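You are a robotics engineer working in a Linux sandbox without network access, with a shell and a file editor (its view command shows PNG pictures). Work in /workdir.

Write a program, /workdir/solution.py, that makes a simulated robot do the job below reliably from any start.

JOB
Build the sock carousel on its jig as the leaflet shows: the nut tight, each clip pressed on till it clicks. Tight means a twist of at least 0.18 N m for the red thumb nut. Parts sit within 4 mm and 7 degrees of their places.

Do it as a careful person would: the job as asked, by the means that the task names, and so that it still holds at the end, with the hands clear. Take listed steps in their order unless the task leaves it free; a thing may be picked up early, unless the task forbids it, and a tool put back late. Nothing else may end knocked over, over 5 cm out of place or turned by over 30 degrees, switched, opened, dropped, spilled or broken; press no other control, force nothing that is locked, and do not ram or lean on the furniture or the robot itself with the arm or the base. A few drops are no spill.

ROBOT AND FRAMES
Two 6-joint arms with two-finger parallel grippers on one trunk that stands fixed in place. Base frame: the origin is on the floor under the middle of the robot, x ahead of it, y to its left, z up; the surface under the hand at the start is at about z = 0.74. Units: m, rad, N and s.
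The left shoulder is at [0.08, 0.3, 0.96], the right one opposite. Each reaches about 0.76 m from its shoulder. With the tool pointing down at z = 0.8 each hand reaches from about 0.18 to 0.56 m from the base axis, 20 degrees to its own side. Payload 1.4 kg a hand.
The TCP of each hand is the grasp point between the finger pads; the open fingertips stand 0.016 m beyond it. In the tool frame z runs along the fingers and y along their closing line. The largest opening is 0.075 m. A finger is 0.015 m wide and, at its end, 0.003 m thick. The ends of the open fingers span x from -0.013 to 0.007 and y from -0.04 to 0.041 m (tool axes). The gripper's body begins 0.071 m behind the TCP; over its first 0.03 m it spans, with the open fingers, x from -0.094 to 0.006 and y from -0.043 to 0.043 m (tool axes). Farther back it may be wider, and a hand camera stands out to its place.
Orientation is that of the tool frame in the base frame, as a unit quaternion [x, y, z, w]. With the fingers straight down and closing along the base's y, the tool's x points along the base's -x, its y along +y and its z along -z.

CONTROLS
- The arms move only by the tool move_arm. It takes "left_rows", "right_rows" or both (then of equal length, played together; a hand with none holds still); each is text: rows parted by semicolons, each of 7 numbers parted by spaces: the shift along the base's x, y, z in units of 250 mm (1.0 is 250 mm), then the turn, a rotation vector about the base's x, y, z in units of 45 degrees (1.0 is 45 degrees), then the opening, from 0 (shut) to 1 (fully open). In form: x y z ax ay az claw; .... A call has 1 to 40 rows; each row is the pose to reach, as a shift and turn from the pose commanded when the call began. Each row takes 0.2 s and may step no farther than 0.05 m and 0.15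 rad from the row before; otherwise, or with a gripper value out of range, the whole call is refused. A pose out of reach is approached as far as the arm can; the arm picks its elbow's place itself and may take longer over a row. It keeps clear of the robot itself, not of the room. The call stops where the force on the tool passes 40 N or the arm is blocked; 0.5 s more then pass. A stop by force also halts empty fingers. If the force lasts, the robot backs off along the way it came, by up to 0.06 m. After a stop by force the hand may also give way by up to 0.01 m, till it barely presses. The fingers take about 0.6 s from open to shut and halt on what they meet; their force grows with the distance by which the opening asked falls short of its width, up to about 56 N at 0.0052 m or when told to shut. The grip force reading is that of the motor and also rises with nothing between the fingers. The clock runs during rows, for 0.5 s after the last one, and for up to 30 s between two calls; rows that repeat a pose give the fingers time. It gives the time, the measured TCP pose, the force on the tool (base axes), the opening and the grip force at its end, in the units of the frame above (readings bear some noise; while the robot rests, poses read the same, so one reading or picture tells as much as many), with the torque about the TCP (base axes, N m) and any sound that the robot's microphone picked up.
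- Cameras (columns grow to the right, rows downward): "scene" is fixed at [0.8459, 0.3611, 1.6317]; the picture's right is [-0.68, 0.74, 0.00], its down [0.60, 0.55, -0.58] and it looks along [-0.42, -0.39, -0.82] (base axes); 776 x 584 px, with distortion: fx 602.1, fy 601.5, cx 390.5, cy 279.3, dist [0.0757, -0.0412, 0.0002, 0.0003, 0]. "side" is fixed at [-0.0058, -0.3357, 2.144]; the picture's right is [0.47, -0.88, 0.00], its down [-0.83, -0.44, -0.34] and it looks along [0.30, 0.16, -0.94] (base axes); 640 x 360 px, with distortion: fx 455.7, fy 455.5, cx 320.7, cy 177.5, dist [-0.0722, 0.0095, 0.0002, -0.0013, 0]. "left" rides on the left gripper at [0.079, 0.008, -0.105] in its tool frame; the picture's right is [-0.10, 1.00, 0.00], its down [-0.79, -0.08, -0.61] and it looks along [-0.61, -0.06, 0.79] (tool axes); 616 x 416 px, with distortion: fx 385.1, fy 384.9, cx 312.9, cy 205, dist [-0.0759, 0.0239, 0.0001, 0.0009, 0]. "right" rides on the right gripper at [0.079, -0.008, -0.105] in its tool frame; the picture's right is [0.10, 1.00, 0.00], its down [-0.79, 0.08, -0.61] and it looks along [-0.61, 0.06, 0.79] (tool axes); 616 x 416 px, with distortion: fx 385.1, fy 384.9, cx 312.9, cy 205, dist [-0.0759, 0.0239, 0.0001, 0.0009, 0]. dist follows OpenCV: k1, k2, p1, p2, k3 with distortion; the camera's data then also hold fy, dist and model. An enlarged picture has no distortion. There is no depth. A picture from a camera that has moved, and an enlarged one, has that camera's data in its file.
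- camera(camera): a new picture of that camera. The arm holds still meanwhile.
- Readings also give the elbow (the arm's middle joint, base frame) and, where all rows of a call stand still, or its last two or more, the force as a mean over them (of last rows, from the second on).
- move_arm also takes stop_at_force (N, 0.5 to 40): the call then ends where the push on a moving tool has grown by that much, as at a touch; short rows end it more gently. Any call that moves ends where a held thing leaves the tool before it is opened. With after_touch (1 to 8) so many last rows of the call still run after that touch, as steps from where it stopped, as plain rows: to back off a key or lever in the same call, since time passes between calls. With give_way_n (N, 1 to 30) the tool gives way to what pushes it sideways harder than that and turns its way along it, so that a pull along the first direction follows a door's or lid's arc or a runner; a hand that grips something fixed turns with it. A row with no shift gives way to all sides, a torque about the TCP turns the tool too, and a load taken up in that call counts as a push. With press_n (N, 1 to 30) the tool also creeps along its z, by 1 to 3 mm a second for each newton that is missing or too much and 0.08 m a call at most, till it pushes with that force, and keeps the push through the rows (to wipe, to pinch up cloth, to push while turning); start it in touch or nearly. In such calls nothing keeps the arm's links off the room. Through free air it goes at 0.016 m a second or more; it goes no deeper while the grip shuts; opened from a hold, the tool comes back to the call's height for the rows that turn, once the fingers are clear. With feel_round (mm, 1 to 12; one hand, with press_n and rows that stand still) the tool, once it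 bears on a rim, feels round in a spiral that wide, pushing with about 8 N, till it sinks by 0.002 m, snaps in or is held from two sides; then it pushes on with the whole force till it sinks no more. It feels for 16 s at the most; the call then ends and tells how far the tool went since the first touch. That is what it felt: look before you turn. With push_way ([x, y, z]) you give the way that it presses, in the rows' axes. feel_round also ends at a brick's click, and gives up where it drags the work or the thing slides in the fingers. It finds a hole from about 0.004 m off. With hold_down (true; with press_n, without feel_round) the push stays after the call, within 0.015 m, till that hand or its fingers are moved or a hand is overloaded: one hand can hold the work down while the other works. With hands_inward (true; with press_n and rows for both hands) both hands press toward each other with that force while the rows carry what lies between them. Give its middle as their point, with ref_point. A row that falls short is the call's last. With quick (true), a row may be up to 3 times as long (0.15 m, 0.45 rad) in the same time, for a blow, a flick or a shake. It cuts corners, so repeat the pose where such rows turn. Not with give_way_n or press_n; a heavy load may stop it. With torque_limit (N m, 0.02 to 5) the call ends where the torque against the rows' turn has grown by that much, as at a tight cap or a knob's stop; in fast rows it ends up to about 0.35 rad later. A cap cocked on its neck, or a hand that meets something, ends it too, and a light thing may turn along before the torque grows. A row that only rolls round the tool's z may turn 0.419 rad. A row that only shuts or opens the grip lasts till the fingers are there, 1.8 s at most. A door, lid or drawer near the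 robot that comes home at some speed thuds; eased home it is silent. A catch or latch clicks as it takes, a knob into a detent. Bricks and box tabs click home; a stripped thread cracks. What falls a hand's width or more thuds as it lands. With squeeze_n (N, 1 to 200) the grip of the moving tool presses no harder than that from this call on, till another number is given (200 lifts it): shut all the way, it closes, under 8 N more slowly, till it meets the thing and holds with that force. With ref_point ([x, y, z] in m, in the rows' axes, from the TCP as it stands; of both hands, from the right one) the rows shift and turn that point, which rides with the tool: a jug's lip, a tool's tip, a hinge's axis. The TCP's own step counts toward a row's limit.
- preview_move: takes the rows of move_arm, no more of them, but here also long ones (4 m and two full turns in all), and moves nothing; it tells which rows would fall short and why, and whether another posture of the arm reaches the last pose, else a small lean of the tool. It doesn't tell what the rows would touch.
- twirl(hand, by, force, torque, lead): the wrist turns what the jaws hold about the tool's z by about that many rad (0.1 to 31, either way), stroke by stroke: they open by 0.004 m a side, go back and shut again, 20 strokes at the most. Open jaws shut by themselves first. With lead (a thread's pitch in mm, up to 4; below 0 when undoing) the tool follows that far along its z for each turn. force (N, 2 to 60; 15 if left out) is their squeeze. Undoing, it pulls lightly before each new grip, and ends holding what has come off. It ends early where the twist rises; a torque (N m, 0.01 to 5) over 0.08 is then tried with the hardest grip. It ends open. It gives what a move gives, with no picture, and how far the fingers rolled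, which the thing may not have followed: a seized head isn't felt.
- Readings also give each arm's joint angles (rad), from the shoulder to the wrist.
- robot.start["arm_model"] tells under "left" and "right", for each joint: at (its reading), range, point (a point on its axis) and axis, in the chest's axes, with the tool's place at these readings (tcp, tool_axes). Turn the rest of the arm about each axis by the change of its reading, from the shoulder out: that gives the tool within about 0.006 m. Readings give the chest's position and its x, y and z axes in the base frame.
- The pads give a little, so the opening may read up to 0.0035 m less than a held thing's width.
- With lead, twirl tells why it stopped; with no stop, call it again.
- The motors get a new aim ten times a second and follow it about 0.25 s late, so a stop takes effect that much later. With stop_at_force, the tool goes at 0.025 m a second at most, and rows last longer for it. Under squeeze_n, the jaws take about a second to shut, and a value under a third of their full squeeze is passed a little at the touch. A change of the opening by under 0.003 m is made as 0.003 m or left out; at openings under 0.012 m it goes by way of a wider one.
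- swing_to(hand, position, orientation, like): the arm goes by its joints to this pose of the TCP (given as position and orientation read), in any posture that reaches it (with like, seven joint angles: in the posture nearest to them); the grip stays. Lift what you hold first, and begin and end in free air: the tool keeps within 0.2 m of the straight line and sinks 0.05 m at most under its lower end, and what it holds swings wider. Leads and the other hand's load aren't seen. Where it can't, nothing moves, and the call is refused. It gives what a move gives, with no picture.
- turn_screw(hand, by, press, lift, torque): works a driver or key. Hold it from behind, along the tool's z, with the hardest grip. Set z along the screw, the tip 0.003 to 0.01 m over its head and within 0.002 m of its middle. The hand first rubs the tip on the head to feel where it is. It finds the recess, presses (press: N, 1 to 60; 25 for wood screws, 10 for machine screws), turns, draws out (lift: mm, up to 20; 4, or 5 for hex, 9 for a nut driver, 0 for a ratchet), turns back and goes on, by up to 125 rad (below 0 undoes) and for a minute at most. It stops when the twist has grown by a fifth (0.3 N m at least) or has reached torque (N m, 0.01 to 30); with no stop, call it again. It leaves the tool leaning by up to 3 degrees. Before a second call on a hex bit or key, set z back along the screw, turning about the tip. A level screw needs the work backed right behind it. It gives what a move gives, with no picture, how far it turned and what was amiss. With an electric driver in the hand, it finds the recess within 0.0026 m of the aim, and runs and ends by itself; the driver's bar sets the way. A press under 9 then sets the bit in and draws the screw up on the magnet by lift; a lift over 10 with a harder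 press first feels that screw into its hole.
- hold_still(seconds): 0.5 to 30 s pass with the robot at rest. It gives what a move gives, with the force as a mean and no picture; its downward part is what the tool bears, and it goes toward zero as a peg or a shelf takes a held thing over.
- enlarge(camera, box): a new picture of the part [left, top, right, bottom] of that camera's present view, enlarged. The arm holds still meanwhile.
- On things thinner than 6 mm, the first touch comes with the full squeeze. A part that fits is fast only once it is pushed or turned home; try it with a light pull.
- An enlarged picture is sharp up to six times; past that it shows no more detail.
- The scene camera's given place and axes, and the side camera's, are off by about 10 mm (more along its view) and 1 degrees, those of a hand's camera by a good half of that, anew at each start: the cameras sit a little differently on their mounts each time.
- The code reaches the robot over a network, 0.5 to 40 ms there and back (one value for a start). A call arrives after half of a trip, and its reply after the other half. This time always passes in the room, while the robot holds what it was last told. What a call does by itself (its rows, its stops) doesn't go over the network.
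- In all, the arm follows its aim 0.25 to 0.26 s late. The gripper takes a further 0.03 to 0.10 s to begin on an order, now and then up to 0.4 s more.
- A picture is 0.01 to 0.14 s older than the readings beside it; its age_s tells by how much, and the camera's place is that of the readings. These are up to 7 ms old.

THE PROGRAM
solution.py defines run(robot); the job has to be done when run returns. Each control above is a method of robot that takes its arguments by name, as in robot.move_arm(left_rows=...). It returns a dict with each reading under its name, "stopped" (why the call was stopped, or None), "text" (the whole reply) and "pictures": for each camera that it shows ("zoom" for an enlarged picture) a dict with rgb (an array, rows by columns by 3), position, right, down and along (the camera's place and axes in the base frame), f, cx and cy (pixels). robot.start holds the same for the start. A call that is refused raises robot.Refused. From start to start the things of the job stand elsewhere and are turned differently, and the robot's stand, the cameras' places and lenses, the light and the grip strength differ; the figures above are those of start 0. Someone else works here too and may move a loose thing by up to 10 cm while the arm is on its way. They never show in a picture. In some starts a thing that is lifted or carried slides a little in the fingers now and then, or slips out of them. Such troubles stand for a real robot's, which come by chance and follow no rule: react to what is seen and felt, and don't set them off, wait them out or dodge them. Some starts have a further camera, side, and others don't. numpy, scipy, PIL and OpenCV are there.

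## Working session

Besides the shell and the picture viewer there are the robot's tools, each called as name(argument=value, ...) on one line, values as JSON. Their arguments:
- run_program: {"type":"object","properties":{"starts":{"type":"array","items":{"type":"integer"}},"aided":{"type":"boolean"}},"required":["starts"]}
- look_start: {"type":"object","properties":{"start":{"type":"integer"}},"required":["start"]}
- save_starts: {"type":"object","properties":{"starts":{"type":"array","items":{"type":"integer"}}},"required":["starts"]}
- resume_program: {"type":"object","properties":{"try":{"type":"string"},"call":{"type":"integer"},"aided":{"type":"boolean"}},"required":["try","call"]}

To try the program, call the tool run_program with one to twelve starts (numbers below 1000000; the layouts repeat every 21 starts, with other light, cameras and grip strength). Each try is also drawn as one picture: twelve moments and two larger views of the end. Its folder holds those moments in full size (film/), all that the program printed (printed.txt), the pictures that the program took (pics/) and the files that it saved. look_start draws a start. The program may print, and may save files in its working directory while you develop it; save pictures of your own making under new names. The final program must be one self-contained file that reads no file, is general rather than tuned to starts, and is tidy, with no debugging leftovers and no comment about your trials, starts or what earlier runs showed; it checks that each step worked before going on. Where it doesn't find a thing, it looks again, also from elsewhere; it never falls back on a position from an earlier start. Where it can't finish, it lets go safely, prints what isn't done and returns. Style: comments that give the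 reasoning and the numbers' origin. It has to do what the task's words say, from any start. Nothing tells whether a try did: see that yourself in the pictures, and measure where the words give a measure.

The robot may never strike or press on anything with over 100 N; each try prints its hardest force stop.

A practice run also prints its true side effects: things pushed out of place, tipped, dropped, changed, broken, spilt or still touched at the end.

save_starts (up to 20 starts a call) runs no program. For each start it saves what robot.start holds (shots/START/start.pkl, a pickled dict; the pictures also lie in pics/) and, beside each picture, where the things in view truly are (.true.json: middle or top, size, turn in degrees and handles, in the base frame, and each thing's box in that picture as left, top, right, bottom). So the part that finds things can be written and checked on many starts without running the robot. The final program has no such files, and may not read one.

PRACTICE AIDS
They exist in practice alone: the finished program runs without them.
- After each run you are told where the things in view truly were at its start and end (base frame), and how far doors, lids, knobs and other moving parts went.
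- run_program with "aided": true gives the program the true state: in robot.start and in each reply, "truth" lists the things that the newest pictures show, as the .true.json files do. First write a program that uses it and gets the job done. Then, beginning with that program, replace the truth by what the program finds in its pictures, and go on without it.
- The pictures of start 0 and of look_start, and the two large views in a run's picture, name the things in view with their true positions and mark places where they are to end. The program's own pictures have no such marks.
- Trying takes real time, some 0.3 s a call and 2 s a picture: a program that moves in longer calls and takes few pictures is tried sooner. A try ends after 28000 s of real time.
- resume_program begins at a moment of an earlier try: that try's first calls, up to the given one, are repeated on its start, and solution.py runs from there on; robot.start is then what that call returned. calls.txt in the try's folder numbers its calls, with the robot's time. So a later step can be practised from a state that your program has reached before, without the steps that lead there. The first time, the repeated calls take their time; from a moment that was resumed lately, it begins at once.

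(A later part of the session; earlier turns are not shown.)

```bash
cd /workdir && cat src/85_handle.py
```

```text
# ---------------------------------------------------------------- taking and putting

def lift(height):
    return np.r_[0, 0, height, 0, 0, 0]


def likeliest(doubt, levels, misses, play):
    """Where to try a hole on its pin next, and at what height it will touch. doubt is the covariance
    of the aim; levels and misses are the heights and places at which it has landed so far."""
    spots = grid_of(*[np.arange(-6, 6.1, 0.25) * MM] * 2)
    # The height at which it touches settles what the picture left open along its line of sight.
    gain = doubt[:2, 2] / (doubt[2, 2] + (0.6 * MM) ** 2) * bool(levels)
    level = np.percentile(levels, 75) if levels else 0.0
    off = spots - gain * level
    belief = (1 + np.einsum("ij,jk,ik->i", off, np.linalg.inv(doubt[:2, :2] - np.outer(gain, doubt[:2, 2])), off) / 4) ** -3
    for miss in misses:
        belief *= 1 - 0.8 * np.exp(-((spots - miss) ** 2).sum(axis=1) / (2 * play ** 2))
    return spots[cv2.GaussianBlur(belief.reshape(49, 49), (0, 0), 1.25 * play / (0.25 * MM)).argmax()], level


class Handler(Planner):

    def go(self, hand, tool):
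        self.travel(hand, hand.joints_for(tool), 12 * MM)

    def pin_down(self, hand, part):
        """Finds a part's place exactly, and which way round it lies, in an enlarged picture.
        Tells whether it is there."""
        kind = part.kind
        view = hand.zoom(apply(part.place, kind.shape.corners), 10 * MM)
        turns = [np.eye(4)]
        if kind is ARM:
            turns.append(turn(Z, np.pi))
        if kind in CLIPS:
            turns.append(turn(Z, np.pi / 2))
            if not kind.stands(part.place):
                turns += [turn(X if abs(part.place[2, 0]) > 0.7 else Y, np.pi) @ t for t in turns]
        guesses = [part.place @ pose(kind.middle) @ t @ pose(-kind.middle) for t in turns]
        if not kind.stands(part.place) and self.uneven(part.middle):
            guesses = [place for guess in guesses for place in self.propped(view, kind, guess)]
        elif not kind.stands(part.place) and kind in CLIPS:
            guesses = [on_table(*part.middle[:2], heading(guess[:3, 2])) @ kind.nearest_rest(guess) for guess in guesses]
        fits = [self.fit_part(view, kind, guess, self.resting_spread(kind, guess, 2), view.reaches(part.middle, (2, 1.5, 1, 0.7)), [part], True)
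                for guess in guesses]
        part.place, score = max(fits, key=lambda fit: fit[1])
        if len(guesses) > len(turns):
            part.place = self.grounded(view, kind, part.place)
        shown, colour = self.colour_share(view, kind, part.place)
        self.trace("pin", view, [(kind.shape, part.place)], np.reshape([f[1] * 100 for f in fits], (len(turns), -1)).max(axis=1).round(), shown, float(colour), part.middle / MM, (part.place[:3, :3] @ kind.length)[2] / DEG)
        return score > 0.3 or kind is not DISC and score > 0.12 and colour > 0.6

    def inspect(self, view, part):
        """Looks for a part in a hand's newest picture. Tells whether it is there; if not, it is struck off."""
        self.observe(view)
        if part in self.parts and self.pin_down(self.hands[view.camera], part):
            part.sharp = np.inf
        elif part in self.parts:
            self.parts.remove(part)
        return part in self.parts

    def visit(self, part):
        """Finds a part anew, from the best place to see it."""
        part.sharp = np.inf if part.kind.stands(part.place) else 0.0
        return self.inspect(self.close_up(apply(part.place, part.kind.body)), part)

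    def take(self, plan):
        """Looks at the part from close by, and takes it as planned. Tells whether it lay as
        expected; if not, the list of parts has been brought up to date."""
        hand, part, grasp = plan.hand, plan.part, plan.grasp
        self.last_seen = part.middle
        hover = backed(plan.place @ grasp.before, HOVER)
        # Where the rim or the shelf will hide the part from the taking hand, it is looked at beforehand.
        ahead = self.outlook(hand, hand.joints_for(hover), plan.opening)
        hidden = self.in_sight(ahead, apply(part.place, part.kind.body)).mean() < (0.25 if part.kind is ARM else 0.45)
        if hidden and not self.visit(part):
            return False
        hand.opening, self.attempt = plan.opening, (hand, plan.place @ grasp.before)
        self.go(hand, hover)
        if not hidden and not self.inspect(hand.look(), part):
            return False
        # The planned grasp serves as well on a part that is turned about its own axis of symmetry.
        turns = np.arange(0, 360, 3 if part.kind.round else 180 if part.kind in CLIPS else 360) * DEG
        part.place = min((part.place @ turn(Z, a) for a in turns), key=lambda place: norm(gap(plan.place, place)[3:]))
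        tool = part.place @ grasp.before
        change, solids = gap(plan.place @ grasp.before, tool), self.obstacles([part])
        floor = apply(part.place, part.kind.shape.corners)[:, 2].min()
        tool[2, 3] += max(floor + 1.5 * MM - lowest_tip(tool, plan.opening), 0)
        if (norm(change[:3]) > 15 * MM or norm(change[3:]) > 10 * DEG
                or self.room_for(hand, [backed(tool, d * HOVER) for d in (0, 0.3)], with_margin(hand.balls()), solids[1:]) < -1 * MM):
            return False
        hand.settle(backed(tool, 14 * MM), 3 * MM, tries=1)
        miss = hand.settle(tool, 1.5 * MM, 8 * MM, tries=2)
        if abs(grasp.tilt) > 10 * DEG:
            # The upper finger gets past the part only if the lower one stays on the floor as it closes.
            hand.slide(lift(-(plan.opening - grasp.width) / 2 * abs(tool[2, 1]) - 2.5 * MM))
        hand.open(0)
        self.trace("take", None, miss / MM, hand.width, hand.reply[hand.name + "_gripper_force"], hand.force)
        if not max(grasp.width - 5 * MM, 1 * MM) < hand.width < grasp.span + 2.5 * MM:
            hand.open(plan.opening)
            hand.slide(hand.step_to(backed(tool, HOVER)))
            part.sharp, self.fumbles = 0.0, self.fumbles + 1
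            raise Trouble("the fingers didn't close on the " + part.kind.name)
        self.fumbles = 0
        # The closing fingers square the part between them; only its place along them is open.
        off = inv(hand.tool) @ part.place @ grasp.before
        hand.held, hand.grip = part, shift(x=off[0, 3], z=off[2, 3]) @ turn(Y, rotvec(off)[1]) @ inv(grasp.tool)
        hand.slide(np.r_[plan.out, 0, 0, 0], 0.015)
        return True

    def shove(self, part):
        """Pushes a part that no hand can take toward the open table."""
        known = part.place
        # What was known of it may have been wrong.
        if not self.visit(part) or norm(apply(known, part.kind.middle) - part.middle) > 6 * MM:
            return
        lying = not part.kind.stands(part.place) and not self.on_jig(part.middle)
        plan = cheapest((self.plan_shove(part, hand, drag) for drag in (False, True) for hand in self.hands.values() if lying), -0.5)
        if plan is None:
            raise Trouble(f"no {part.kind.name} can be reached")
        hand, (above, near, start, _, end, _) = plan.hand, plan.path
        self.trace("shove", None, hand.name, plan.drag, start[:3, 3] / MM, end[:3, 3] / MM, start[:3, 2], part.middle / MM)
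        hand.opening, hand.grip, self.attempt = 0.0, np.eye(4), (hand, start)
        self.go(hand, above)
        hand.settle(near, 2 * MM, tries=2)
        hand.settle(start, 1.5 * MM, 8 * MM, tries=2)
        if plan.drag:
            # A push of a newton or two makes the part follow; a harder one slips off it.
            self.touch_down(hand, shift(z=-3 * MM) @ start, 2.5 * MM)
        hand.slide(hand.step_to(end @ inv(start) @ hand.tool), 8 * MM, stop_at_force=12)
        self.trace("shoved", None, gap(end, hand.tool)[:3] / MM, hand.force)
        hand.slide(hand.step_to(backed(hand.tool, HOVER)))
        part.place, self.last_seen, self.fumbles = pose(0.7 * plan.shift) @ part.place, part.middle, 0
        self.visit(part)

    def fit_held(self, hand, view):
        """Finds how the part sits in the fingers: it may have slid along them or turned between them."""
        kind, own = hand.held.kind, inv(self.calibration.mount(hand.name))
        schedule = view.reaches(apply(hand.tool, PAD), (2, 1, 0.7))
        blockers = [(hand_shape(view.opening), own, 0.8 * MM), (HUB, inv(view.pose) @ self.jig, 1.5 * MM)]
        across = unit(np.cross(Y, apply(hand.grip, kind.middle) - inv(own)[:3, 3]))
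        slides = np.array([np.r_[across * d, Y * a] for d in np.arange(-10, 10.1, 0.5) * MM for a in np.array([-3, 0, 3]) * DEG])
        ray = unit(apply(own @ hand.grip, kind.middle))

        def moved(grip, x):
            return pose(PAD) @ twist(x[:6]) @ pose(-PAD) @ grip

        def fit(grip):
            # Bevels make a part look some hundredths smaller or larger. A seventh unknown, along
            # the line of sight, takes that up, so that it isn't taken for a slide.
            x, _, (score,) = fit_edges([(view, kind.shape, lambda x: pose(ray * x[6]) @ own @ moved(grip, x), blockers)],
                                       [1.5 * MM, 0.7 * MM, 1.5 * MM, 1.5 * DEG, 2 * DEG, 1.5 * DEG, 4 * MM], schedule, 4.0)
            grip = moved(grip, x)
            return score + (kind is ARM) * self.evidence(view, kind, view.pose @ own @ grip), grip

        score, grip = fit(hand.grip)
        first = score
        # A turn between the pads shows only in the perspective, so it takes a much better fit to believe in one.
        for angle in (0, 9, -9, 18, -18, 27, -27):
            if angle and score > 0.45:
                break
            turned = moved(hand.grip, np.r_[0, 0, 0, Y * angle * DEG])
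            other = fit(moved(turned, search_edges([(view, kind.shape, lambda x: own @ moved(turned, x), blockers)], slides, MM)))
            if other[0] - (0.16 if angle else 0.04) > score:
                score, grip = other[0] - 0.15 * bool(angle), other[1]
        self.trace("held", view, [(kind.shape, view.pose @ own @ grip)], round(first, 2), round(score, 2), gap(hand.grip, grip) / ([MM] * 3 + [DEG] * 3), round(hand.width / MM, 1), self.evidence(view, kind, view.pose @ own @ grip))
        hand.grip = grip

    def ridden(self, motion, place):
        """A place on the hub once that has moved. Till the nut is tight, the arms only follow their pins."""
        moved = motion @ place
        return moved if self.tight else pose(moved[:3, 3], place[:3, :3])

    def follow_hub(self, view, point, radius=35 * MM):
        """The hub has about 2 mm and 4 degrees of play each way in the jig, and every tap moves it. This
        finds it anew, from what lies within a radius of a point in a picture, and moves all that is fitted
        along. Returns its motion, the shift by which everything appears off from this posture, and
        whether enough was seen."""
        eye, centre = inv(view.pose), pose(self.hub[:3, 3])

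        def motion(x):
            return centre @ shift(*x[3:5]) @ turn(Z, x[5]) @ inv(centre)

        targets = [(view, part.kind.shape, lambda x, place=part.place: eye @ pose(x[:3]) @ self.ridden(motion(x), place), self.blockers(view, [part]))
                   for part in self.parts if part.fitted and min(solid.distance(point) for solid in part.solids()) < radius]
        if radius and not self.fitted(NUT):
            targets.append((view, HUB, lambda x: eye @ pose(x[:3]) @ motion(x) @ self.hub, self.blockers(view)))
        rim = (view, RIM, lambda x: eye @ pose(x[:3]) @ self.jig, self.blockers(view))
        steps, out = np.arange(-4, 4.1, 0.5) * MM, (point - centre[:3, 3]) * [1, 1, 0]
        if self.tight and norm(out) > 40 * MM:
            moves = grid_of(steps, np.arange(-10 * DEG, 10 * DEG, 0.5 * MM / norm(out))) @ [np.r_[unit(out), 0, 0, 0], np.eye(6)[5]]
        else:
            moves = grid_of(steps, steps, [0], [0], [0], np.arange(-4, 5, 2) * DEG * (not self.fitted(DISC)))
        # The calibration is good to about 1 mm over the jig, and to 0.5 mm in height.
        x, _, scores = fit_edges(targets + [rim], [1.2 * MM, 1.2 * MM, 0.5 * MM, 0.7 * MM, 0.7 * MM, 4 * DEG],
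                                 [max(r, 4) for r in view.reaches(point, (1.5, 1.2))], 4.0, search_edges(targets or [rim], moves, 0.5 * MM))
        counts = np.array([len(Edges(view, shape, place(x), blockers)) for _, shape, place, blockers in targets or [rim]])
        seen = counts @ scores[:len(counts)] > 0.18 * counts.sum() + 5
        self.trace("target", view, [(shape, view.pose @ place(x)) for _, shape, place, _ in targets + [rim]], round(counts @ scores[:len(counts)] / max(counts.sum(), 1), 2), counts.sum(), x / ([MM] * 5 + [DEG]), gap(self.jig, self.hub)[[0, 1, 5]] / [MM, MM, DEG])
        x = x * seen
        self.hub = motion(x) @ self.hub
        for part in self.parts:
            part.place = self.ridden(motion(x), part.place) if part.fitted else part.place
        return motion(x), x[:3], seen

    def aim(self, plan, entry, height):
        """Brings the held part's hole to a height over its pin, whose top is entry above the part's
        goal. Returns the goal as seen from there, and the covariance of what the picture leaves open."""
        hand = plan.hand
        for _ in range(3):
            hand.settle(shift(z=entry + height + 9 * MM) @ plan.goal @ inv(hand.grip), 3 * MM, 0.01, 1)
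            hand.slide(hand.step_to(shift(z=entry + height) @ plan.goal @ inv(hand.grip)), 5 * MM)
            top = plan.goal[:3, 3] + entry * Z
            view = hand.zoom(np.array([top, apply(hand.tool, PAD)]), (35 if self.fitted(DISC) else 25) * MM)
            self.fit_held(hand, view)
            motion, error, seen = self.follow_hub(view, top)
            plan.goal = self.ridden(motion, plan.goal)
            # A part that has turned in the fingers, or a pin that has moved far, is looked at again.
            if norm(apply(motion, top) - top) < 5 * MM and norm(gap(plan.goal, hand.tool @ hand.grip)[3:5]) < 5 * DEG:
                ray = unit(top - view.pose[:3, 3])
                return pose(error) @ plan.goal, ((0.7 if seen else 1.7) * MM) ** 2 * np.eye(3) + (2.5 * MM) ** 2 * np.outer(ray, ray)
        raise Trouble(f"the {plan.part.kind.name} can't be lined up")

    def tap_on(self, hand, goal, doubt, entry, travel, first=None):
        """Taps the part on the pin till it sinks. Each move ends about 1 mm off at random, and a part
        that is pressed on the pin's top sticks there; so it is lifted between taps, and each tap
        goes where the hole is likeliest after the misses so far. travel is how far it sinks freely;
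        first, if given, is a spot beside the hole at which to feel for the pin's height.
        Returns how far the command then lies below the hand, or None if it didn't go on."""
        top, enough = shift(z=entry) @ goal, travel - min(4.5 * MM, 0.45 * travel)
        here, idle = gap(top, hand.tool @ hand.grip), hand.force[2]
        # bound is where the command so far would bring the part in free air.
        bound, upright, depth, levels, misses = here[:3].copy(), -here[3:], 5.5 * MM, [], []
        for _ in range(8):
            spot, level = likeliest(doubt, levels, misses, 0.6 * MM)
            feeling = first is not None and not levels
            over = np.r_[np.r_[first if feeling else spot, level + 5 * MM] - bound, upright]
            step = over + lift(-5 * MM - depth)
            hand.play([over * [0, 0, 1, 0, 0, 0] if levels else over / 2, over, step, step])
            bound, upright = bound + step[:3], 0 * upright
            landed, push = gap(top, hand.tool @ hand.grip), hand.force[2] - idle
            self.trace("tap", None, (first if feeling else spot) / MM, landed[:2] / MM, landed[2] / MM, push)
            height = landed[2]
            if height < level - 0.8 * MM and not feeling or push < 1.5:
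                # Follow it down for as long as it goes.
                while height > level - travel + 1.5 * MM:
                    more = np.clip((height - level + travel) / 2 + 2 * MM, 4 * MM, 6 * MM)
                    hand.slide(lift(-more), rest=1)
                    bound[2] -= more
                    before, height = height, gap(top, hand.tool @ hand.grip)[2]
                    self.trace("more", None, gap(top, hand.tool @ hand.grip)[:2] / MM, height / MM, hand.force[2] - idle)
                    if before - height < 0.4 * more:
                        break
                if height < level - enough and not feeling:
                    return height - bound[2]
            levels.append(height)
            misses.append(landed[:2])
            bound[:2] += 0.4 * (landed[:2] - bound[:2])
            # The arm gives about 1 mm for each newton, and a tap is to push with about 4 N.
            depth = np.clip(depth + 0.3 * (4 - push) * MM, 4 * MM, 8 * MM)
            if feeling and height < -4.5 * MM:
                break
        hand.slide(lift(max(*levels, 0) + 15 * MM - bound[2]))
        return None

    def seat(self, plan, entry, travel, height=7 * MM, feel=0.0):
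        """Puts the held part's hole over its pin. Returns how far the command then lies below the hand."""
        hand = plan.hand
        self.go(hand, shift(z=entry + height + 9 * MM) @ plan.goal @ inv(hand.grip))
        for attempt in range(4):
            goal, doubt = self.aim(plan, entry, height + 4 * MM * (attempt % 3))
            lag = self.tap_on(hand, goal, doubt, entry, travel, (rot(Z * 2.1 * attempt) @ X * feel)[:2] if feel else None)
            if lag is not None:
                return lag
        raise Trouble(f"the {plan.part.kind.name} doesn't go on")

    def touch_down(self, hand, goal, lag):
        """Lowers the held part on its goal till the hand stays behind its command by lag or more. Returns by how much."""
        bound = height = gap(goal, hand.tool @ hand.grip)[2]
        while height - bound < lag and bound > -15 * MM:
            more = max(height, 0) + 1 * MM + lag - (height - bound)
            hand.slide(lift(-more), 4 * MM, rest=1)
            bound, height = bound - more, gap(goal, hand.tool @ hand.grip)[2]
        return height - bound

    def set_down(self, plan):
        """Puts the held part down on a level top, with a light touch."""
        hand = plan.hand
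        for _ in range(2):
            self.go(hand, shift(z=20 * MM) @ plan.goal @ inv(hand.grip))
            self.fit_held(hand, hand.zoom(apply(hand.tool @ hand.grip, plan.part.kind.shape.corners), 8 * MM))
            if norm(gap(plan.goal, hand.tool @ hand.grip)[3:]) < 6 * DEG:
                break
        hand.settle(shift(z=5 * MM) @ plan.goal @ inv(hand.grip), 2 * MM, 0.01, 2)
        lag = self.touch_down(hand, plan.goal, 2.5 * MM)
        self.trace("set", None, gap(plan.goal, hand.tool @ hand.grip) / ([MM] * 3 + [DEG] * 3), lag / MM, hand.force)
        self.let_go(plan, lag)

    def let_go(self, plan, lag):
        """Opens the fingers and draws back. lag is how far the command lies below the hand."""
        hand, part = plan.hand, plan.part
        if lag > 4 * MM:
            hand.slide(lift(lag - 3 * MM), 0.015)
        part.place, part.sharp, hand.held = plan.goal, np.inf, None
        self.last_laid, self.last_seen = part, part.middle
        hand.open(plan.release)
        hand.slide(hand.step_to(backed(hand.tool, HOVER)), 0.015)

    def lay_aside(self, hand):
        """Puts the held part down wherever the present grip allows."""
        part, solids = hand.held, self.obstacles()
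        grasp = SimpleNamespace(kind=part.kind, tool=inv(hand.grip), lean=0.0)
        stops = np.vstack([self.table_stops(part, rest) for rest in part.kind.rests]
                          + ([self.rim_stops(part), self.table_stops(part, np.eye(4))] if part.kind in CLIPS else []))
        costs = self.put_effort(hand, stops, [grasp])[:, 0]
        for k in np.argsort(costs)[:np.isfinite(costs).sum()][:200]:
            tool = stops[k] @ grasp.tool
            release, _ = self.opening_for(hand, tool, hand.width, solids)
            if release and self.room_for(hand, [tool, shift(z=20 * MM) @ tool], with_margin(hand_balls(hand.name, hand.width)), solids) > 0:
                return self.set_down(SimpleNamespace(hand=hand, part=part, goal=stops[k], release=release))
        raise Trouble("there is no place for the " + part.kind.name)

    def lower_here(self, hand):
        """The last way to be rid of a part: straight down till it touches something."""
        lowest = apply(hand.tool @ hand.grip, hand.held.kind.shape.corners)[:, 2].min()
        with contextlib.suppress(Trouble):
            hand.slide(lift(TABLE - 5 * MM - lowest), 0.02, stop_at_force=6)

    def track_down(self, hand):
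        """Finds a part that has left the fingers: straight under them, or else near by."""
        part, hand.held = hand.held, None
        place = part.kind.levelled(hand.tool @ hand.grip)
        corners = apply(place, part.kind.shape.corners)
        part.place = shift(z=self.support(corners).max() - corners[:, 2].min()) @ place
        self.last_seen, known = part.middle, sum(other.kind is part.kind for other in self.parts)
        hand.open(max(hand.width, 20 * MM) + 10 * MM)
        with contextlib.suppress(Trouble):
            hand.slide(hand.step_to(backed(hand.tool, HOVER)))
        if not self.visit(part):
            self.search(part.kind, 0.25, known)

    def recover(self):
        """Empties the hands after a step has gone wrong."""
        for hand in self.hands.values():
            for _ in range(2):
                if hand.held is not None and hand.width > 1 * MM:
                    with contextlib.suppress(Trouble):
                        self.lay_aside(hand)
            if hand.held is not None and hand.width > 1 * MM:
                self.lower_here(hand)
            if hand.held is not None:
                self.track_down(hand)
```

```bash
cd /workdir && cat src/90_build.py
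```

```text
# ---------------------------------------------------------------- building the carousel

class Builder(Handler):

    def vacant(self, kind, places):
        return [place for place in places if all(norm(part.place[:3, 3] - place[:3, 3]) > 8 * MM for part in self.fitted(kind))]

    def plan_aside(self, part, goals):
        """A plan to lay a part on the open table, from where it can be taken to one of the goals."""
        grasps = (False, True) if self.fumbles < 2 else (False,)
        return cheapest((self.plan_via(part, self.table_stops(part), goals, rough) for rough in grasps), 2.0)

    def plan_for(self, part, goals):
        return self.plan(part, part.place, goals) or self.plan_aside(part, goals)

    def make_room(self, kind):
        """A plan to move a loose neighbour away from a part that can't be got at."""
        pairs = [(min(solid.distance(other.middle) for solid in part.solids()), other)
                 for part in self.loose(kind) for other in self.parts if other is not part and not other.fitted]
        near = [other for distance, other in sorted(pairs, key=lambda pair: pair[0]) if distance < 50 * MM]
        return cheapest((self.plan_aside(other, self.table_stops(other)[::5]) for other in near), np.inf)

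    def fetch(self, kind, choose):
        """Takes a part in hand by the plan that choose() makes, laying it down on the way where
        the plan says so. Returns the plan that ends at its goal."""
        for _ in range(10):
            self.find(kind)
            plan = choose() or self.make_room(kind)
            if plan is None:
                self.shove(self.random.choice(self.loose(kind)))
                continue
            self.trace("plan", None, plan.part.kind.name, plan.final, plan.cost, plan.hand.name, np.array([plan.grasp.lean, plan.grasp.swivel, plan.grasp.tilt]) / DEG, plan.grasp.tool[:3, 3] / MM, plan.opening, plan.part.middle / MM, plan.goal[:3, 3] / MM)
            if self.take(plan):
                self.attempt = plan.hand, plan.goal @ plan.grasp.tool
                if plan.final:
                    return plan
                self.set_down(plan)
        raise Trouble(f"no {kind.name} could be fetched")

    def finish(self, plan, lag):
        self.let_go(plan, lag)
        plan.part.fitted = True

    def look_down(self, points):
        """A picture from above that shows the points on the jig, with its place made good on the rim."""
        view = self.close_up(points, apply(self.jig, np.vstack([circle(r, 15, n=10) for r in (60, 130)])))
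        view.pose = pose(-self.follow_hub(view, self.jig[:3, 3], 0)[1]) @ view.pose
        return view

    def views_of(self, parts):
        """Each of the fitted parts with a picture that shows it; one picture may serve for several."""
        view = None
        for part in parts:
            points = apply(part.place, part.kind.shape.corners)
            if view is None or not self.in_sight(view, points).all():
                view = self.look_down(points)
            yield part, view

    # ------------------------------------------------------------ the arms and the disc

    def slots(self):
        """The arms' places. Tightening the nut will turn the hub under them to the end of its play,
        so they are laid at that angle from the start, and 0.8 degrees more for the pins' way."""
        axes = self.hub if self.tight else self.jig @ turn(Z, HUB_STOP - 0.8 * DEG)
        return [pose(apply(self.hub @ turn(Z, k * SLOT_TURN), PIN_RADIUS * MM * X), (axes @ turn(Z, k * SLOT_TURN))[:3, :3]) for k in range(5)]

    def choose_arm(self):
        """The wrist can't turn every arm to every slot, so all are matched before one is taken."""
        # An arm goes on head first: the push on the pin tips it in the fingers, and its tail would land on the rim.
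        slots = [slot @ turn(Y, -2.5 * DEG) for slot in self.vacant(ARM, self.slots())]
        plans = [[self.plan(arm, arm.place, [slot]) for slot in slots] for arm in self.loose(ARM)]
        costs = np.array([[plan.cost if plan else 9.0 for plan in row] for row in plans])
        # One that has come to lie on the jig is in the way of the rest.
        costs -= 10 * np.array([[self.on_jig(arm.middle)] for arm in self.loose(ARM)])
        i, j = min(zip(*linear_sum_assignment(costs)), key=lambda pair: costs[pair])
        return plans[i][j] or cheapest((self.plan_for(arm, slots) for arm in self.loose(ARM)), np.inf)

    def check_arms(self, arms):
        """Measures where arms sit. One that isn't on its pin, in its slot, counts as loose again."""
        swings = grid_of([0], np.arange(-3, 4) * MM, [0], [0], [0], np.arange(-16, 16.1, 0.8) * DEG)
        for arm, view in self.views_of(arms):
            slot = min(self.slots(), key=lambda slot: norm(slot[:3, 3] - arm.place[:3, 3]))
            swing = search_edges([(view, ARM.shape, lambda x: inv(view.pose) @ slot @ twist(x), self.blockers(view, [arm]))], swings, 1.5 * MM)
            place, score = self.fit_part(view, ARM, slot @ twist(swing), [3 * MM, 3 * MM, 0.1 * MM, 0.05 * DEG, 0.05 * DEG, 4 * DEG],
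                                         view.reaches(arm.middle, (2.5, 2, 1.5)), [arm], True)
            off, (_, colour) = gap(slot, place), self.colour_share(view, ARM, place)
            self.trace("arm", view, [(ARM.shape, place)], score, float(colour), untwist(inv(slot) @ place)[[0, 1, 5]] / [MM, MM, DEG])
            # The hub has about 2 mm of play in the jig, and the hole 0.7 mm on its pin.
            if norm(off[:3]) < 4.5 * MM and colour > 0.5 and (abs(off[5]) < 6 * DEG or self.fitted(DISC)):
                arm.place = place
            elif not self.fitted(DISC):
                arm.place, arm.fitted, arm.sharp = place, False, 0.0
                self.observe(view)

    def fit_arm(self):
        plan = self.fetch(ARM, self.choose_arm)
        self.finish(plan, self.seat(plan, PIN_TOP * MM, PIN_TOP * MM))
        self.check_arms(self.fitted(ARM) if len(self.fitted(ARM)) == ARM.count else [plan.part])
        if not plan.part.fitted:
            raise Trouble("an arm doesn't sit right")

    def on_stud(self, height):
        return [self.hub @ turn(Z, a * DEG) @ shift(z=height * MM) for a in range(0, 360, 15)]

    def fit_disc(self):
        plan = self.fetch(DISC, lambda: self.plan_for(self.loose(DISC)[0], self.on_stud(HEAD_TOP)))
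        entry = (STUD_TOP - HEAD_TOP) * MM
        self.finish(plan, self.seat(plan, entry, entry))

    # ------------------------------------------------------------ the nut

    def roll(self, hand, nut, grasp, start, end, sink=0.0, **options):
        """Turns the hand about the nut's axis between two angles, going down by sink."""
        shares = np.linspace(0, 1, int(abs(end - start) / 0.13) + 2)
        return hand.trace_path([nut @ shift(z=-s * sink) @ turn(Z, start + s * (end - start)) @ grasp for s in shares], **options)

    def caught(self, hand, lag):
        """Whether the thread has caught the nut, which it does at the first touch if that is within
        about 1.5 mm. The hub then follows a small lift, and so stands still in the hand's picture.
        Also returns the lift that was commanded."""
        ring = apply(self.fitted(DISC)[0].place, np.vstack([circle(r, 4, n=90) for r in np.arange(23, 33, 0.5)]))
        box = hand.frame(ring, 3 * MM)
        before, start, raised = hand.look(box), hand.tool, np.zeros(6)
        seen, ray = apply(inv(before.pose), ring), unit(ring.mean(axis=0) - before.pose[:3, 3])
        shown = before.inside(before.pixels(seen), 20)
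        for shape, place, _ in self.blockers(before, self.fitted(ARM) + self.fitted(DISC)):
            shown &= ~shape.hides(inv(place)[:3, 3], apply(inv(place), seen), 3 * MM)
        # Going away from the camera's side as well adds to what the picture shows of the lift.
        step = np.r_[unit(ray * [1, 1, 0]) * 0.7 * MM, 0, 0, 0] + lift(2 * MM)
        for k in range(6):
            moved = gap(start, hand.tool)[:3]
            if moved[2] > 2.5 * MM and norm(np.cross(moved, ray)) > 1.2 * MM:
                break
            hand.slide(step + lift(lag * (k == 0)), 5 * MM)
            raised += step + lift(lag * (k == 0))
        after, tones = hand.look(box), sample(before.tones, before.pixels(seen[shown])[:, None])
        follows, stays = (np.abs(sample(after.tones, view.project(ring[shown])[:, None]) - tones).mean() for view in (before, after))
        self.trace("lift0", before, [])
        self.trace("lift", after, [], gap(start, hand.tool)[:3] / MM, shown.sum(), float(follows), float(stays), hand.force)
        return follows < stays, raised

    def start_nut(self, plan):
        """Sets the nut on the stud, at one spot after another, till its thread catches."""
        hand = plan.hand
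        # From this height the camera, 28 degrees off the fingers, sees the stud's top under the nut.
        height = 17 * MM / np.tan(28 * DEG - plan.grasp.lean) - 6 * MM
        self.go(hand, shift(z=height + 9 * MM) @ plan.goal @ inv(hand.grip))
        for _ in range(3):
            goal, doubt = self.aim(plan, 0.0, height)
            levels, misses = [], []
            for _ in range(4):
                spot, level = likeliest(doubt, levels, misses, 1.1 * MM)
                hand.settle(pose((*spot, level + 5 * MM)) @ goal @ inv(hand.grip), 0.8 * MM, 0.01, 3)
                lag = self.touch_down(hand, shift(z=level) @ goal, 5 * MM)
                landed = gap(goal, hand.tool @ hand.grip)
                self.trace("touch", None, spot / MM, landed / ([MM] * 3 + [DEG] * 3), lag / MM, hand.force)
                caught, raised = self.caught(hand, lag)
                if caught:
                    return hand.slide(-raised, 5 * MM)
                levels.append(landed[2])
                misses.append(landed[:2])
            hand.slide(lift(10 * MM))
        raise Trouble("the nut doesn't go on")

    def fit_nut(self):
        """Gets the nut's thread started."""
        plan = self.fetch(NUT, lambda: self.plan_for(self.loose(NUT)[0], self.on_stud(STUD_TOP)))
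        hand = plan.hand
        self.start_nut(plan)
        self.roll(hand, hand.tool @ hand.grip, inv(hand.grip), 0, -FIRST_STROKE, torque_limit=0.3)
        self.trace("first", None, gap(plan.goal, hand.tool @ hand.grip) / ([MM] * 3 + [DEG] * 3), hand.force, hand.torque * 100)
        self.finish(plan, 5 * MM)
        self.turned = FIRST_STROKE

    def choose_stroke(self, nut):
        """The hand, the grasp and the angle with which the nut is turned most easily. Leaning the
        fingers lengthens the stroke where the jig is near the end of an arm's reach."""
        step, options = 5 * DEG, []
        for hand, lean in ((hand, lean * DEG) for hand in self.hands.values() for lean in range(-24, 25, 12)):
            # The nut's wheel lies in the middle of the pads, 2.5 mm behind the usual point.
            grasp = pose(11 * MM * Z, rot(Y * lean) @ DOWN) @ pose(2.5 * MM * X - PAD)
            tools = np.array([nut @ turn(Z, -k * step) @ grasp for k in range(72)])
            efforts, entries = self.effort(hand, tools), self.effort(hand, backed(tools, HOVER))
            for count in range(10, 41, 6):
                worst = np.max([np.roll(efforts, -k) for k in range(count + 1)], axis=0) + 0.3 * entries
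                first = worst.argmin()
                options.append((worst[first] + 0.25 * (40 / count - 1) + 2 * lean ** 2, hand, np.roll(tools, -first, axis=0)[:count + 1]))
        for cost, hand, tools in sorted(options, key=lambda option: option[0]):
            self.trace("stroke?", None, cost, hand.name, (len(tools) - 1) * 5, tools[0][:3, 2])
            if np.isfinite(cost) and self.room_for(hand, tools[::3], hand_balls(hand.name, 42 * MM), self.obstacles(self.fitted(NUT))) > 0:
                return hand, inv(nut) @ tools[0], (len(tools) - 1) * step
        raise Trouble("the nut can't be turned from anywhere")

    def turn_nut(self, hand, nut, grasp, stroke, idle):
        """One stroke. Returns the angle reached, and whether the nut is tight: the torque reading holds
        the joints' friction, which the free strokes show (idle); beyond that it gets 0.28 N m, half as
        much again as is asked."""
        # The hand bears down a little, so as not to lift the hub.
        stopped = self.roll(hand, nut, grasp, 0, -stroke, 2.5 * MM, torque_limit=0.2)["stopped"]
        angle = gap(nut @ turn(Z, -stroke / 2) @ grasp, hand.tool)[5] - stroke / 2
        self.trace("stroke", None, round(self.turned / 2 / np.pi, 1), round(angle / DEG), gap(nut @ turn(Z, angle) @ grasp, hand.tool) / ([MM] * 3 + [DEG] * 3), hand.force, hand.torque * 100, round(hand.width / MM, 1))
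        idle += [] if stopped else [hand.torque[2]]
        twists = []
        # Once the nut is seated, the twist grows by about 0.03 N m with each of these steps.
        while stopped and angle > -stroke - 10 * DEG and hand.width > 22 * MM and (len(twists) < 4 or max(twists[-3:]) > 0.1):
            self.roll(hand, nut, grasp, angle, angle - 3.5 * DEG, 0.2 * MM, rest=2)
            angle -= 3.5 * DEG
            twists.append(hand.torque[2] - np.median(idle))
            self.trace("twist", None, round(angle / DEG), hand.torque * 100, round(twists[-1], 2), hand.force, round(hand.width / MM, 1))
            if np.sum(np.array(twists) > 0.28) == 2:
                return angle, True
        return angle, False

    def tighten_nut(self):
        """Turns the nut down, stroke by stroke: about six turns, over 7.5 mm."""
        (nut,), seated = self.fitted(NUT), HEAD_TOP * MM + DISC.high[2]

        def sunk(place):
            return pose((*place[:2, 3], JIG_TOP + seated + 7.5 * MM * max(1 - self.turned / (13 * np.pi), 0)), place[:3, :3])

        nut.place = sunk(nut.place)
        hand, grasp, stroke = self.choose_stroke(nut.place)
        hand.opening, self.attempt = 42 * MM, (hand, nut.place @ grasp)
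        self.go(hand, backed(nut.place @ grasp, HOVER))
        view = hand.zoom(apply(nut.place, NUT.shape.corners), 30 * MM)
        _, error, _ = self.follow_hub(view, nut.middle)
        if self.colour_share(view, NUT, pose(error) @ nut.place)[1] < 0.5:
            self.parts.remove(nut)
            self.last_seen = nut.middle
            raise Trouble("the nut has come off")
        angle, idle, tight = 0.0, [0.06], False
        while not tight and self.turned < 20 * np.pi:
            here = pose(error) @ sunk(nut.place)
            if angle:
                self.roll(hand, here, grasp, angle, 0)
            hand.settle(here @ grasp, 1 * MM, 0.015, 3)
            hand.open(0)
            # Its knurled wheel measures 25 to 27 mm.
            gripped = 22 * MM < hand.width < 30 * MM
            angle, tight = self.turn_nut(hand, here, grasp, stroke, idle) if gripped else (0.0, False)
            self.turned -= angle
            hand.open(42 * MM)
            if not gripped:
                break
        hand.slide(hand.step_to(backed(hand.tool, HOVER)), 0.015)
        if not tight or self.turned < 9 * np.pi:
            raise Trouble("the nut doesn't run down to the disc")
        nut.place, self.hub, self.tight = sunk(nut.place), pose(self.hub[:3, 3], self.jig[:3, :3]) @ turn(Z, HUB_STOP), True
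        self.check_arms(self.fitted(ARM))

    # ------------------------------------------------------------ the clips

    def pegs(self, kind):
        """The places of the clips of one kind, on the arms as these sit."""
        along = INNER_PEG if kind is YELLOW else OUTER_PEG
        return [arm.place @ shift(along * MM, 0, ARM_TOP * MM) for arm in self.fitted(ARM)]

    def plan_clip(self, clip, goals):
        """A lying clip is first stood up on the jig's rim, so that it can be pressed on from above.
        One that lies too awkwardly for that is first moved on the table."""
        if clip.kind.stands(clip.place):
            return self.plan(clip, clip.place, goals) or self.plan_via(clip, self.rim_stops(clip), goals)
        plan = self.plan_via(clip, self.rim_stops(clip), goals)
        return plan if plan and plan.cost < 2 else cheapest([plan, self.plan_aside(clip, self.rim_stops(clip))], 0)

    def choose_clip(self, kind):
        """Clips near the jig go first, since each one that is fitted leaves less room there."""
        goals = [peg @ turn(Z, a) for peg in self.vacant(kind, self.pegs(kind)) for a in (0, np.pi)]
        clips = sorted(self.loose(kind), key=lambda clip: (not kind.stands(clip.place), clip is not self.last_laid, norm(clip.middle - self.jig[:3, 3])))
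        return cheapest((self.plan_clip(clip, goals) for clip in clips), 4.0)

    def press(self, hand):
        """Pushes the held clip down, eases off again, and tells whether it has clicked. That takes
        about 15 N; from about 30 N on the clip would slide in the fingers."""
        start, idle, total = hand.tool @ hand.grip, hand.force[2], np.zeros(6)
        while "snap" not in hand.heard and hand.force[2] - idle < 25 and total[2] > -70 * MM:
            # The soft arm leans and drifts under the push; that is made up for step by step.
            step = gap(hand.tool @ hand.grip, start) * [0.6, 0.6, 0, 0.6, 0.6, 0.6] + lift(-6 * MM)
            hand.slide(step, rest=1)
            total += step
            self.trace("push", None, gap(start, hand.tool @ hand.grip) / ([MM] * 3 + [DEG] * 3), hand.force, round(hand.width / MM, 1), hand.heard)
        sunk = gap(start, hand.tool @ hand.grip)[2]
        if total.any():
            hand.slide(lift(sunk) - total, 0.015)
        return "snap" in hand.heard

    def fit_clip(self, kind):
        plan = self.fetch(kind, lambda: self.choose_clip(kind))
        hand, entry = plan.hand, (PEG_TOP - ARM_TOP) * MM
        hand.heard = ""
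        # The peg shows under the socket from 18 mm up. The clip slides on freely by about 6.3 mm.
        lag = self.seat(plan, entry, 6.3 * MM, 18 * MM, 0.55 * kind.high[0])
        if not self.press(hand):
            hand.slide(lift(lag + 25 * MM), 0.01)
            raise Trouble(f"the {kind.name} doesn't click")
        self.finish(plan, lag)
        self.check_clip(plan.part, hand.zoom(apply(plan.goal, kind.shape.corners), 10 * MM))

    def check_clip(self, clip, view):
        """A clip that no longer stands on its peg once the fingers are off counts as loose again."""
        _, error, _ = self.follow_hub(view, clip.place[:3, 3])
        shown, colour = self.colour_share(view, clip.kind, pose(error) @ clip.place)
        self.trace("after", None, float(shown), float(colour))
        if shown > 0.3 and colour < 0.3:
            clip.fitted, clip.sharp = False, 0.0
            self.observe(view)
            raise Trouble(f"the {clip.kind.name} didn't stay on its peg")

    # ------------------------------------------------------------ the whole job

    def steps_left(self):
        """What remains of the leaflet's steps, in their order: each one's words and its method."""
        methods = [self.fit_arm, self.fit_disc, self.fit_nut] + [functools.partial(self.fit_clip, kind) for kind in CLIPS]
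        steps = []
        for kind, method in zip(KINDS, methods):
            if missing := kind.count - len(self.fitted(kind)):
                steps.append((f"fit {missing} x {kind.name}", method))
            if kind is NUT and not self.tight:
                steps.append(("tighten the nut", self.tighten_nut))
        return steps

    def build(self):
        """Takes the steps one by one, and gives up after ten failures in a row."""
        troubles = 0
        while steps := self.steps_left():
            self.trace("step", None, steps[0][0])
            try:
                self.attempt = None
                self.recover()
                if not self.surveyed:
                    self.survey()
                steps[0][1]()
                troubles = 0
            except (Trouble, self.robot.Refused) as trouble:
                self.trace("TROUBLE", None, str(trouble))
                self.shunned += [self.attempt] if self.attempt else []
                troubles += 1
                if troubles == 10:
                    raise

    def leave(self):
        """Lets go of whatever is held, and takes the hands clear."""
        for action in [self.recover] + [functools.partial(self.travel, hand, self.PARKED) for hand in self.hands.values()]:
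            with contextlib.suppress(Trouble, self.robot.Refused):
                action()


def run(robot):
    builder = Builder(robot)
    try:
        builder.build()
    except (Trouble, Lacking, robot.Refused) as reason:
        print("Stopped:", reason)
    builder.leave()
    for words, _ in builder.steps_left():
        print("Not done:", words)
    if not builder.steps_left():
        print("The carousel is built.")
```

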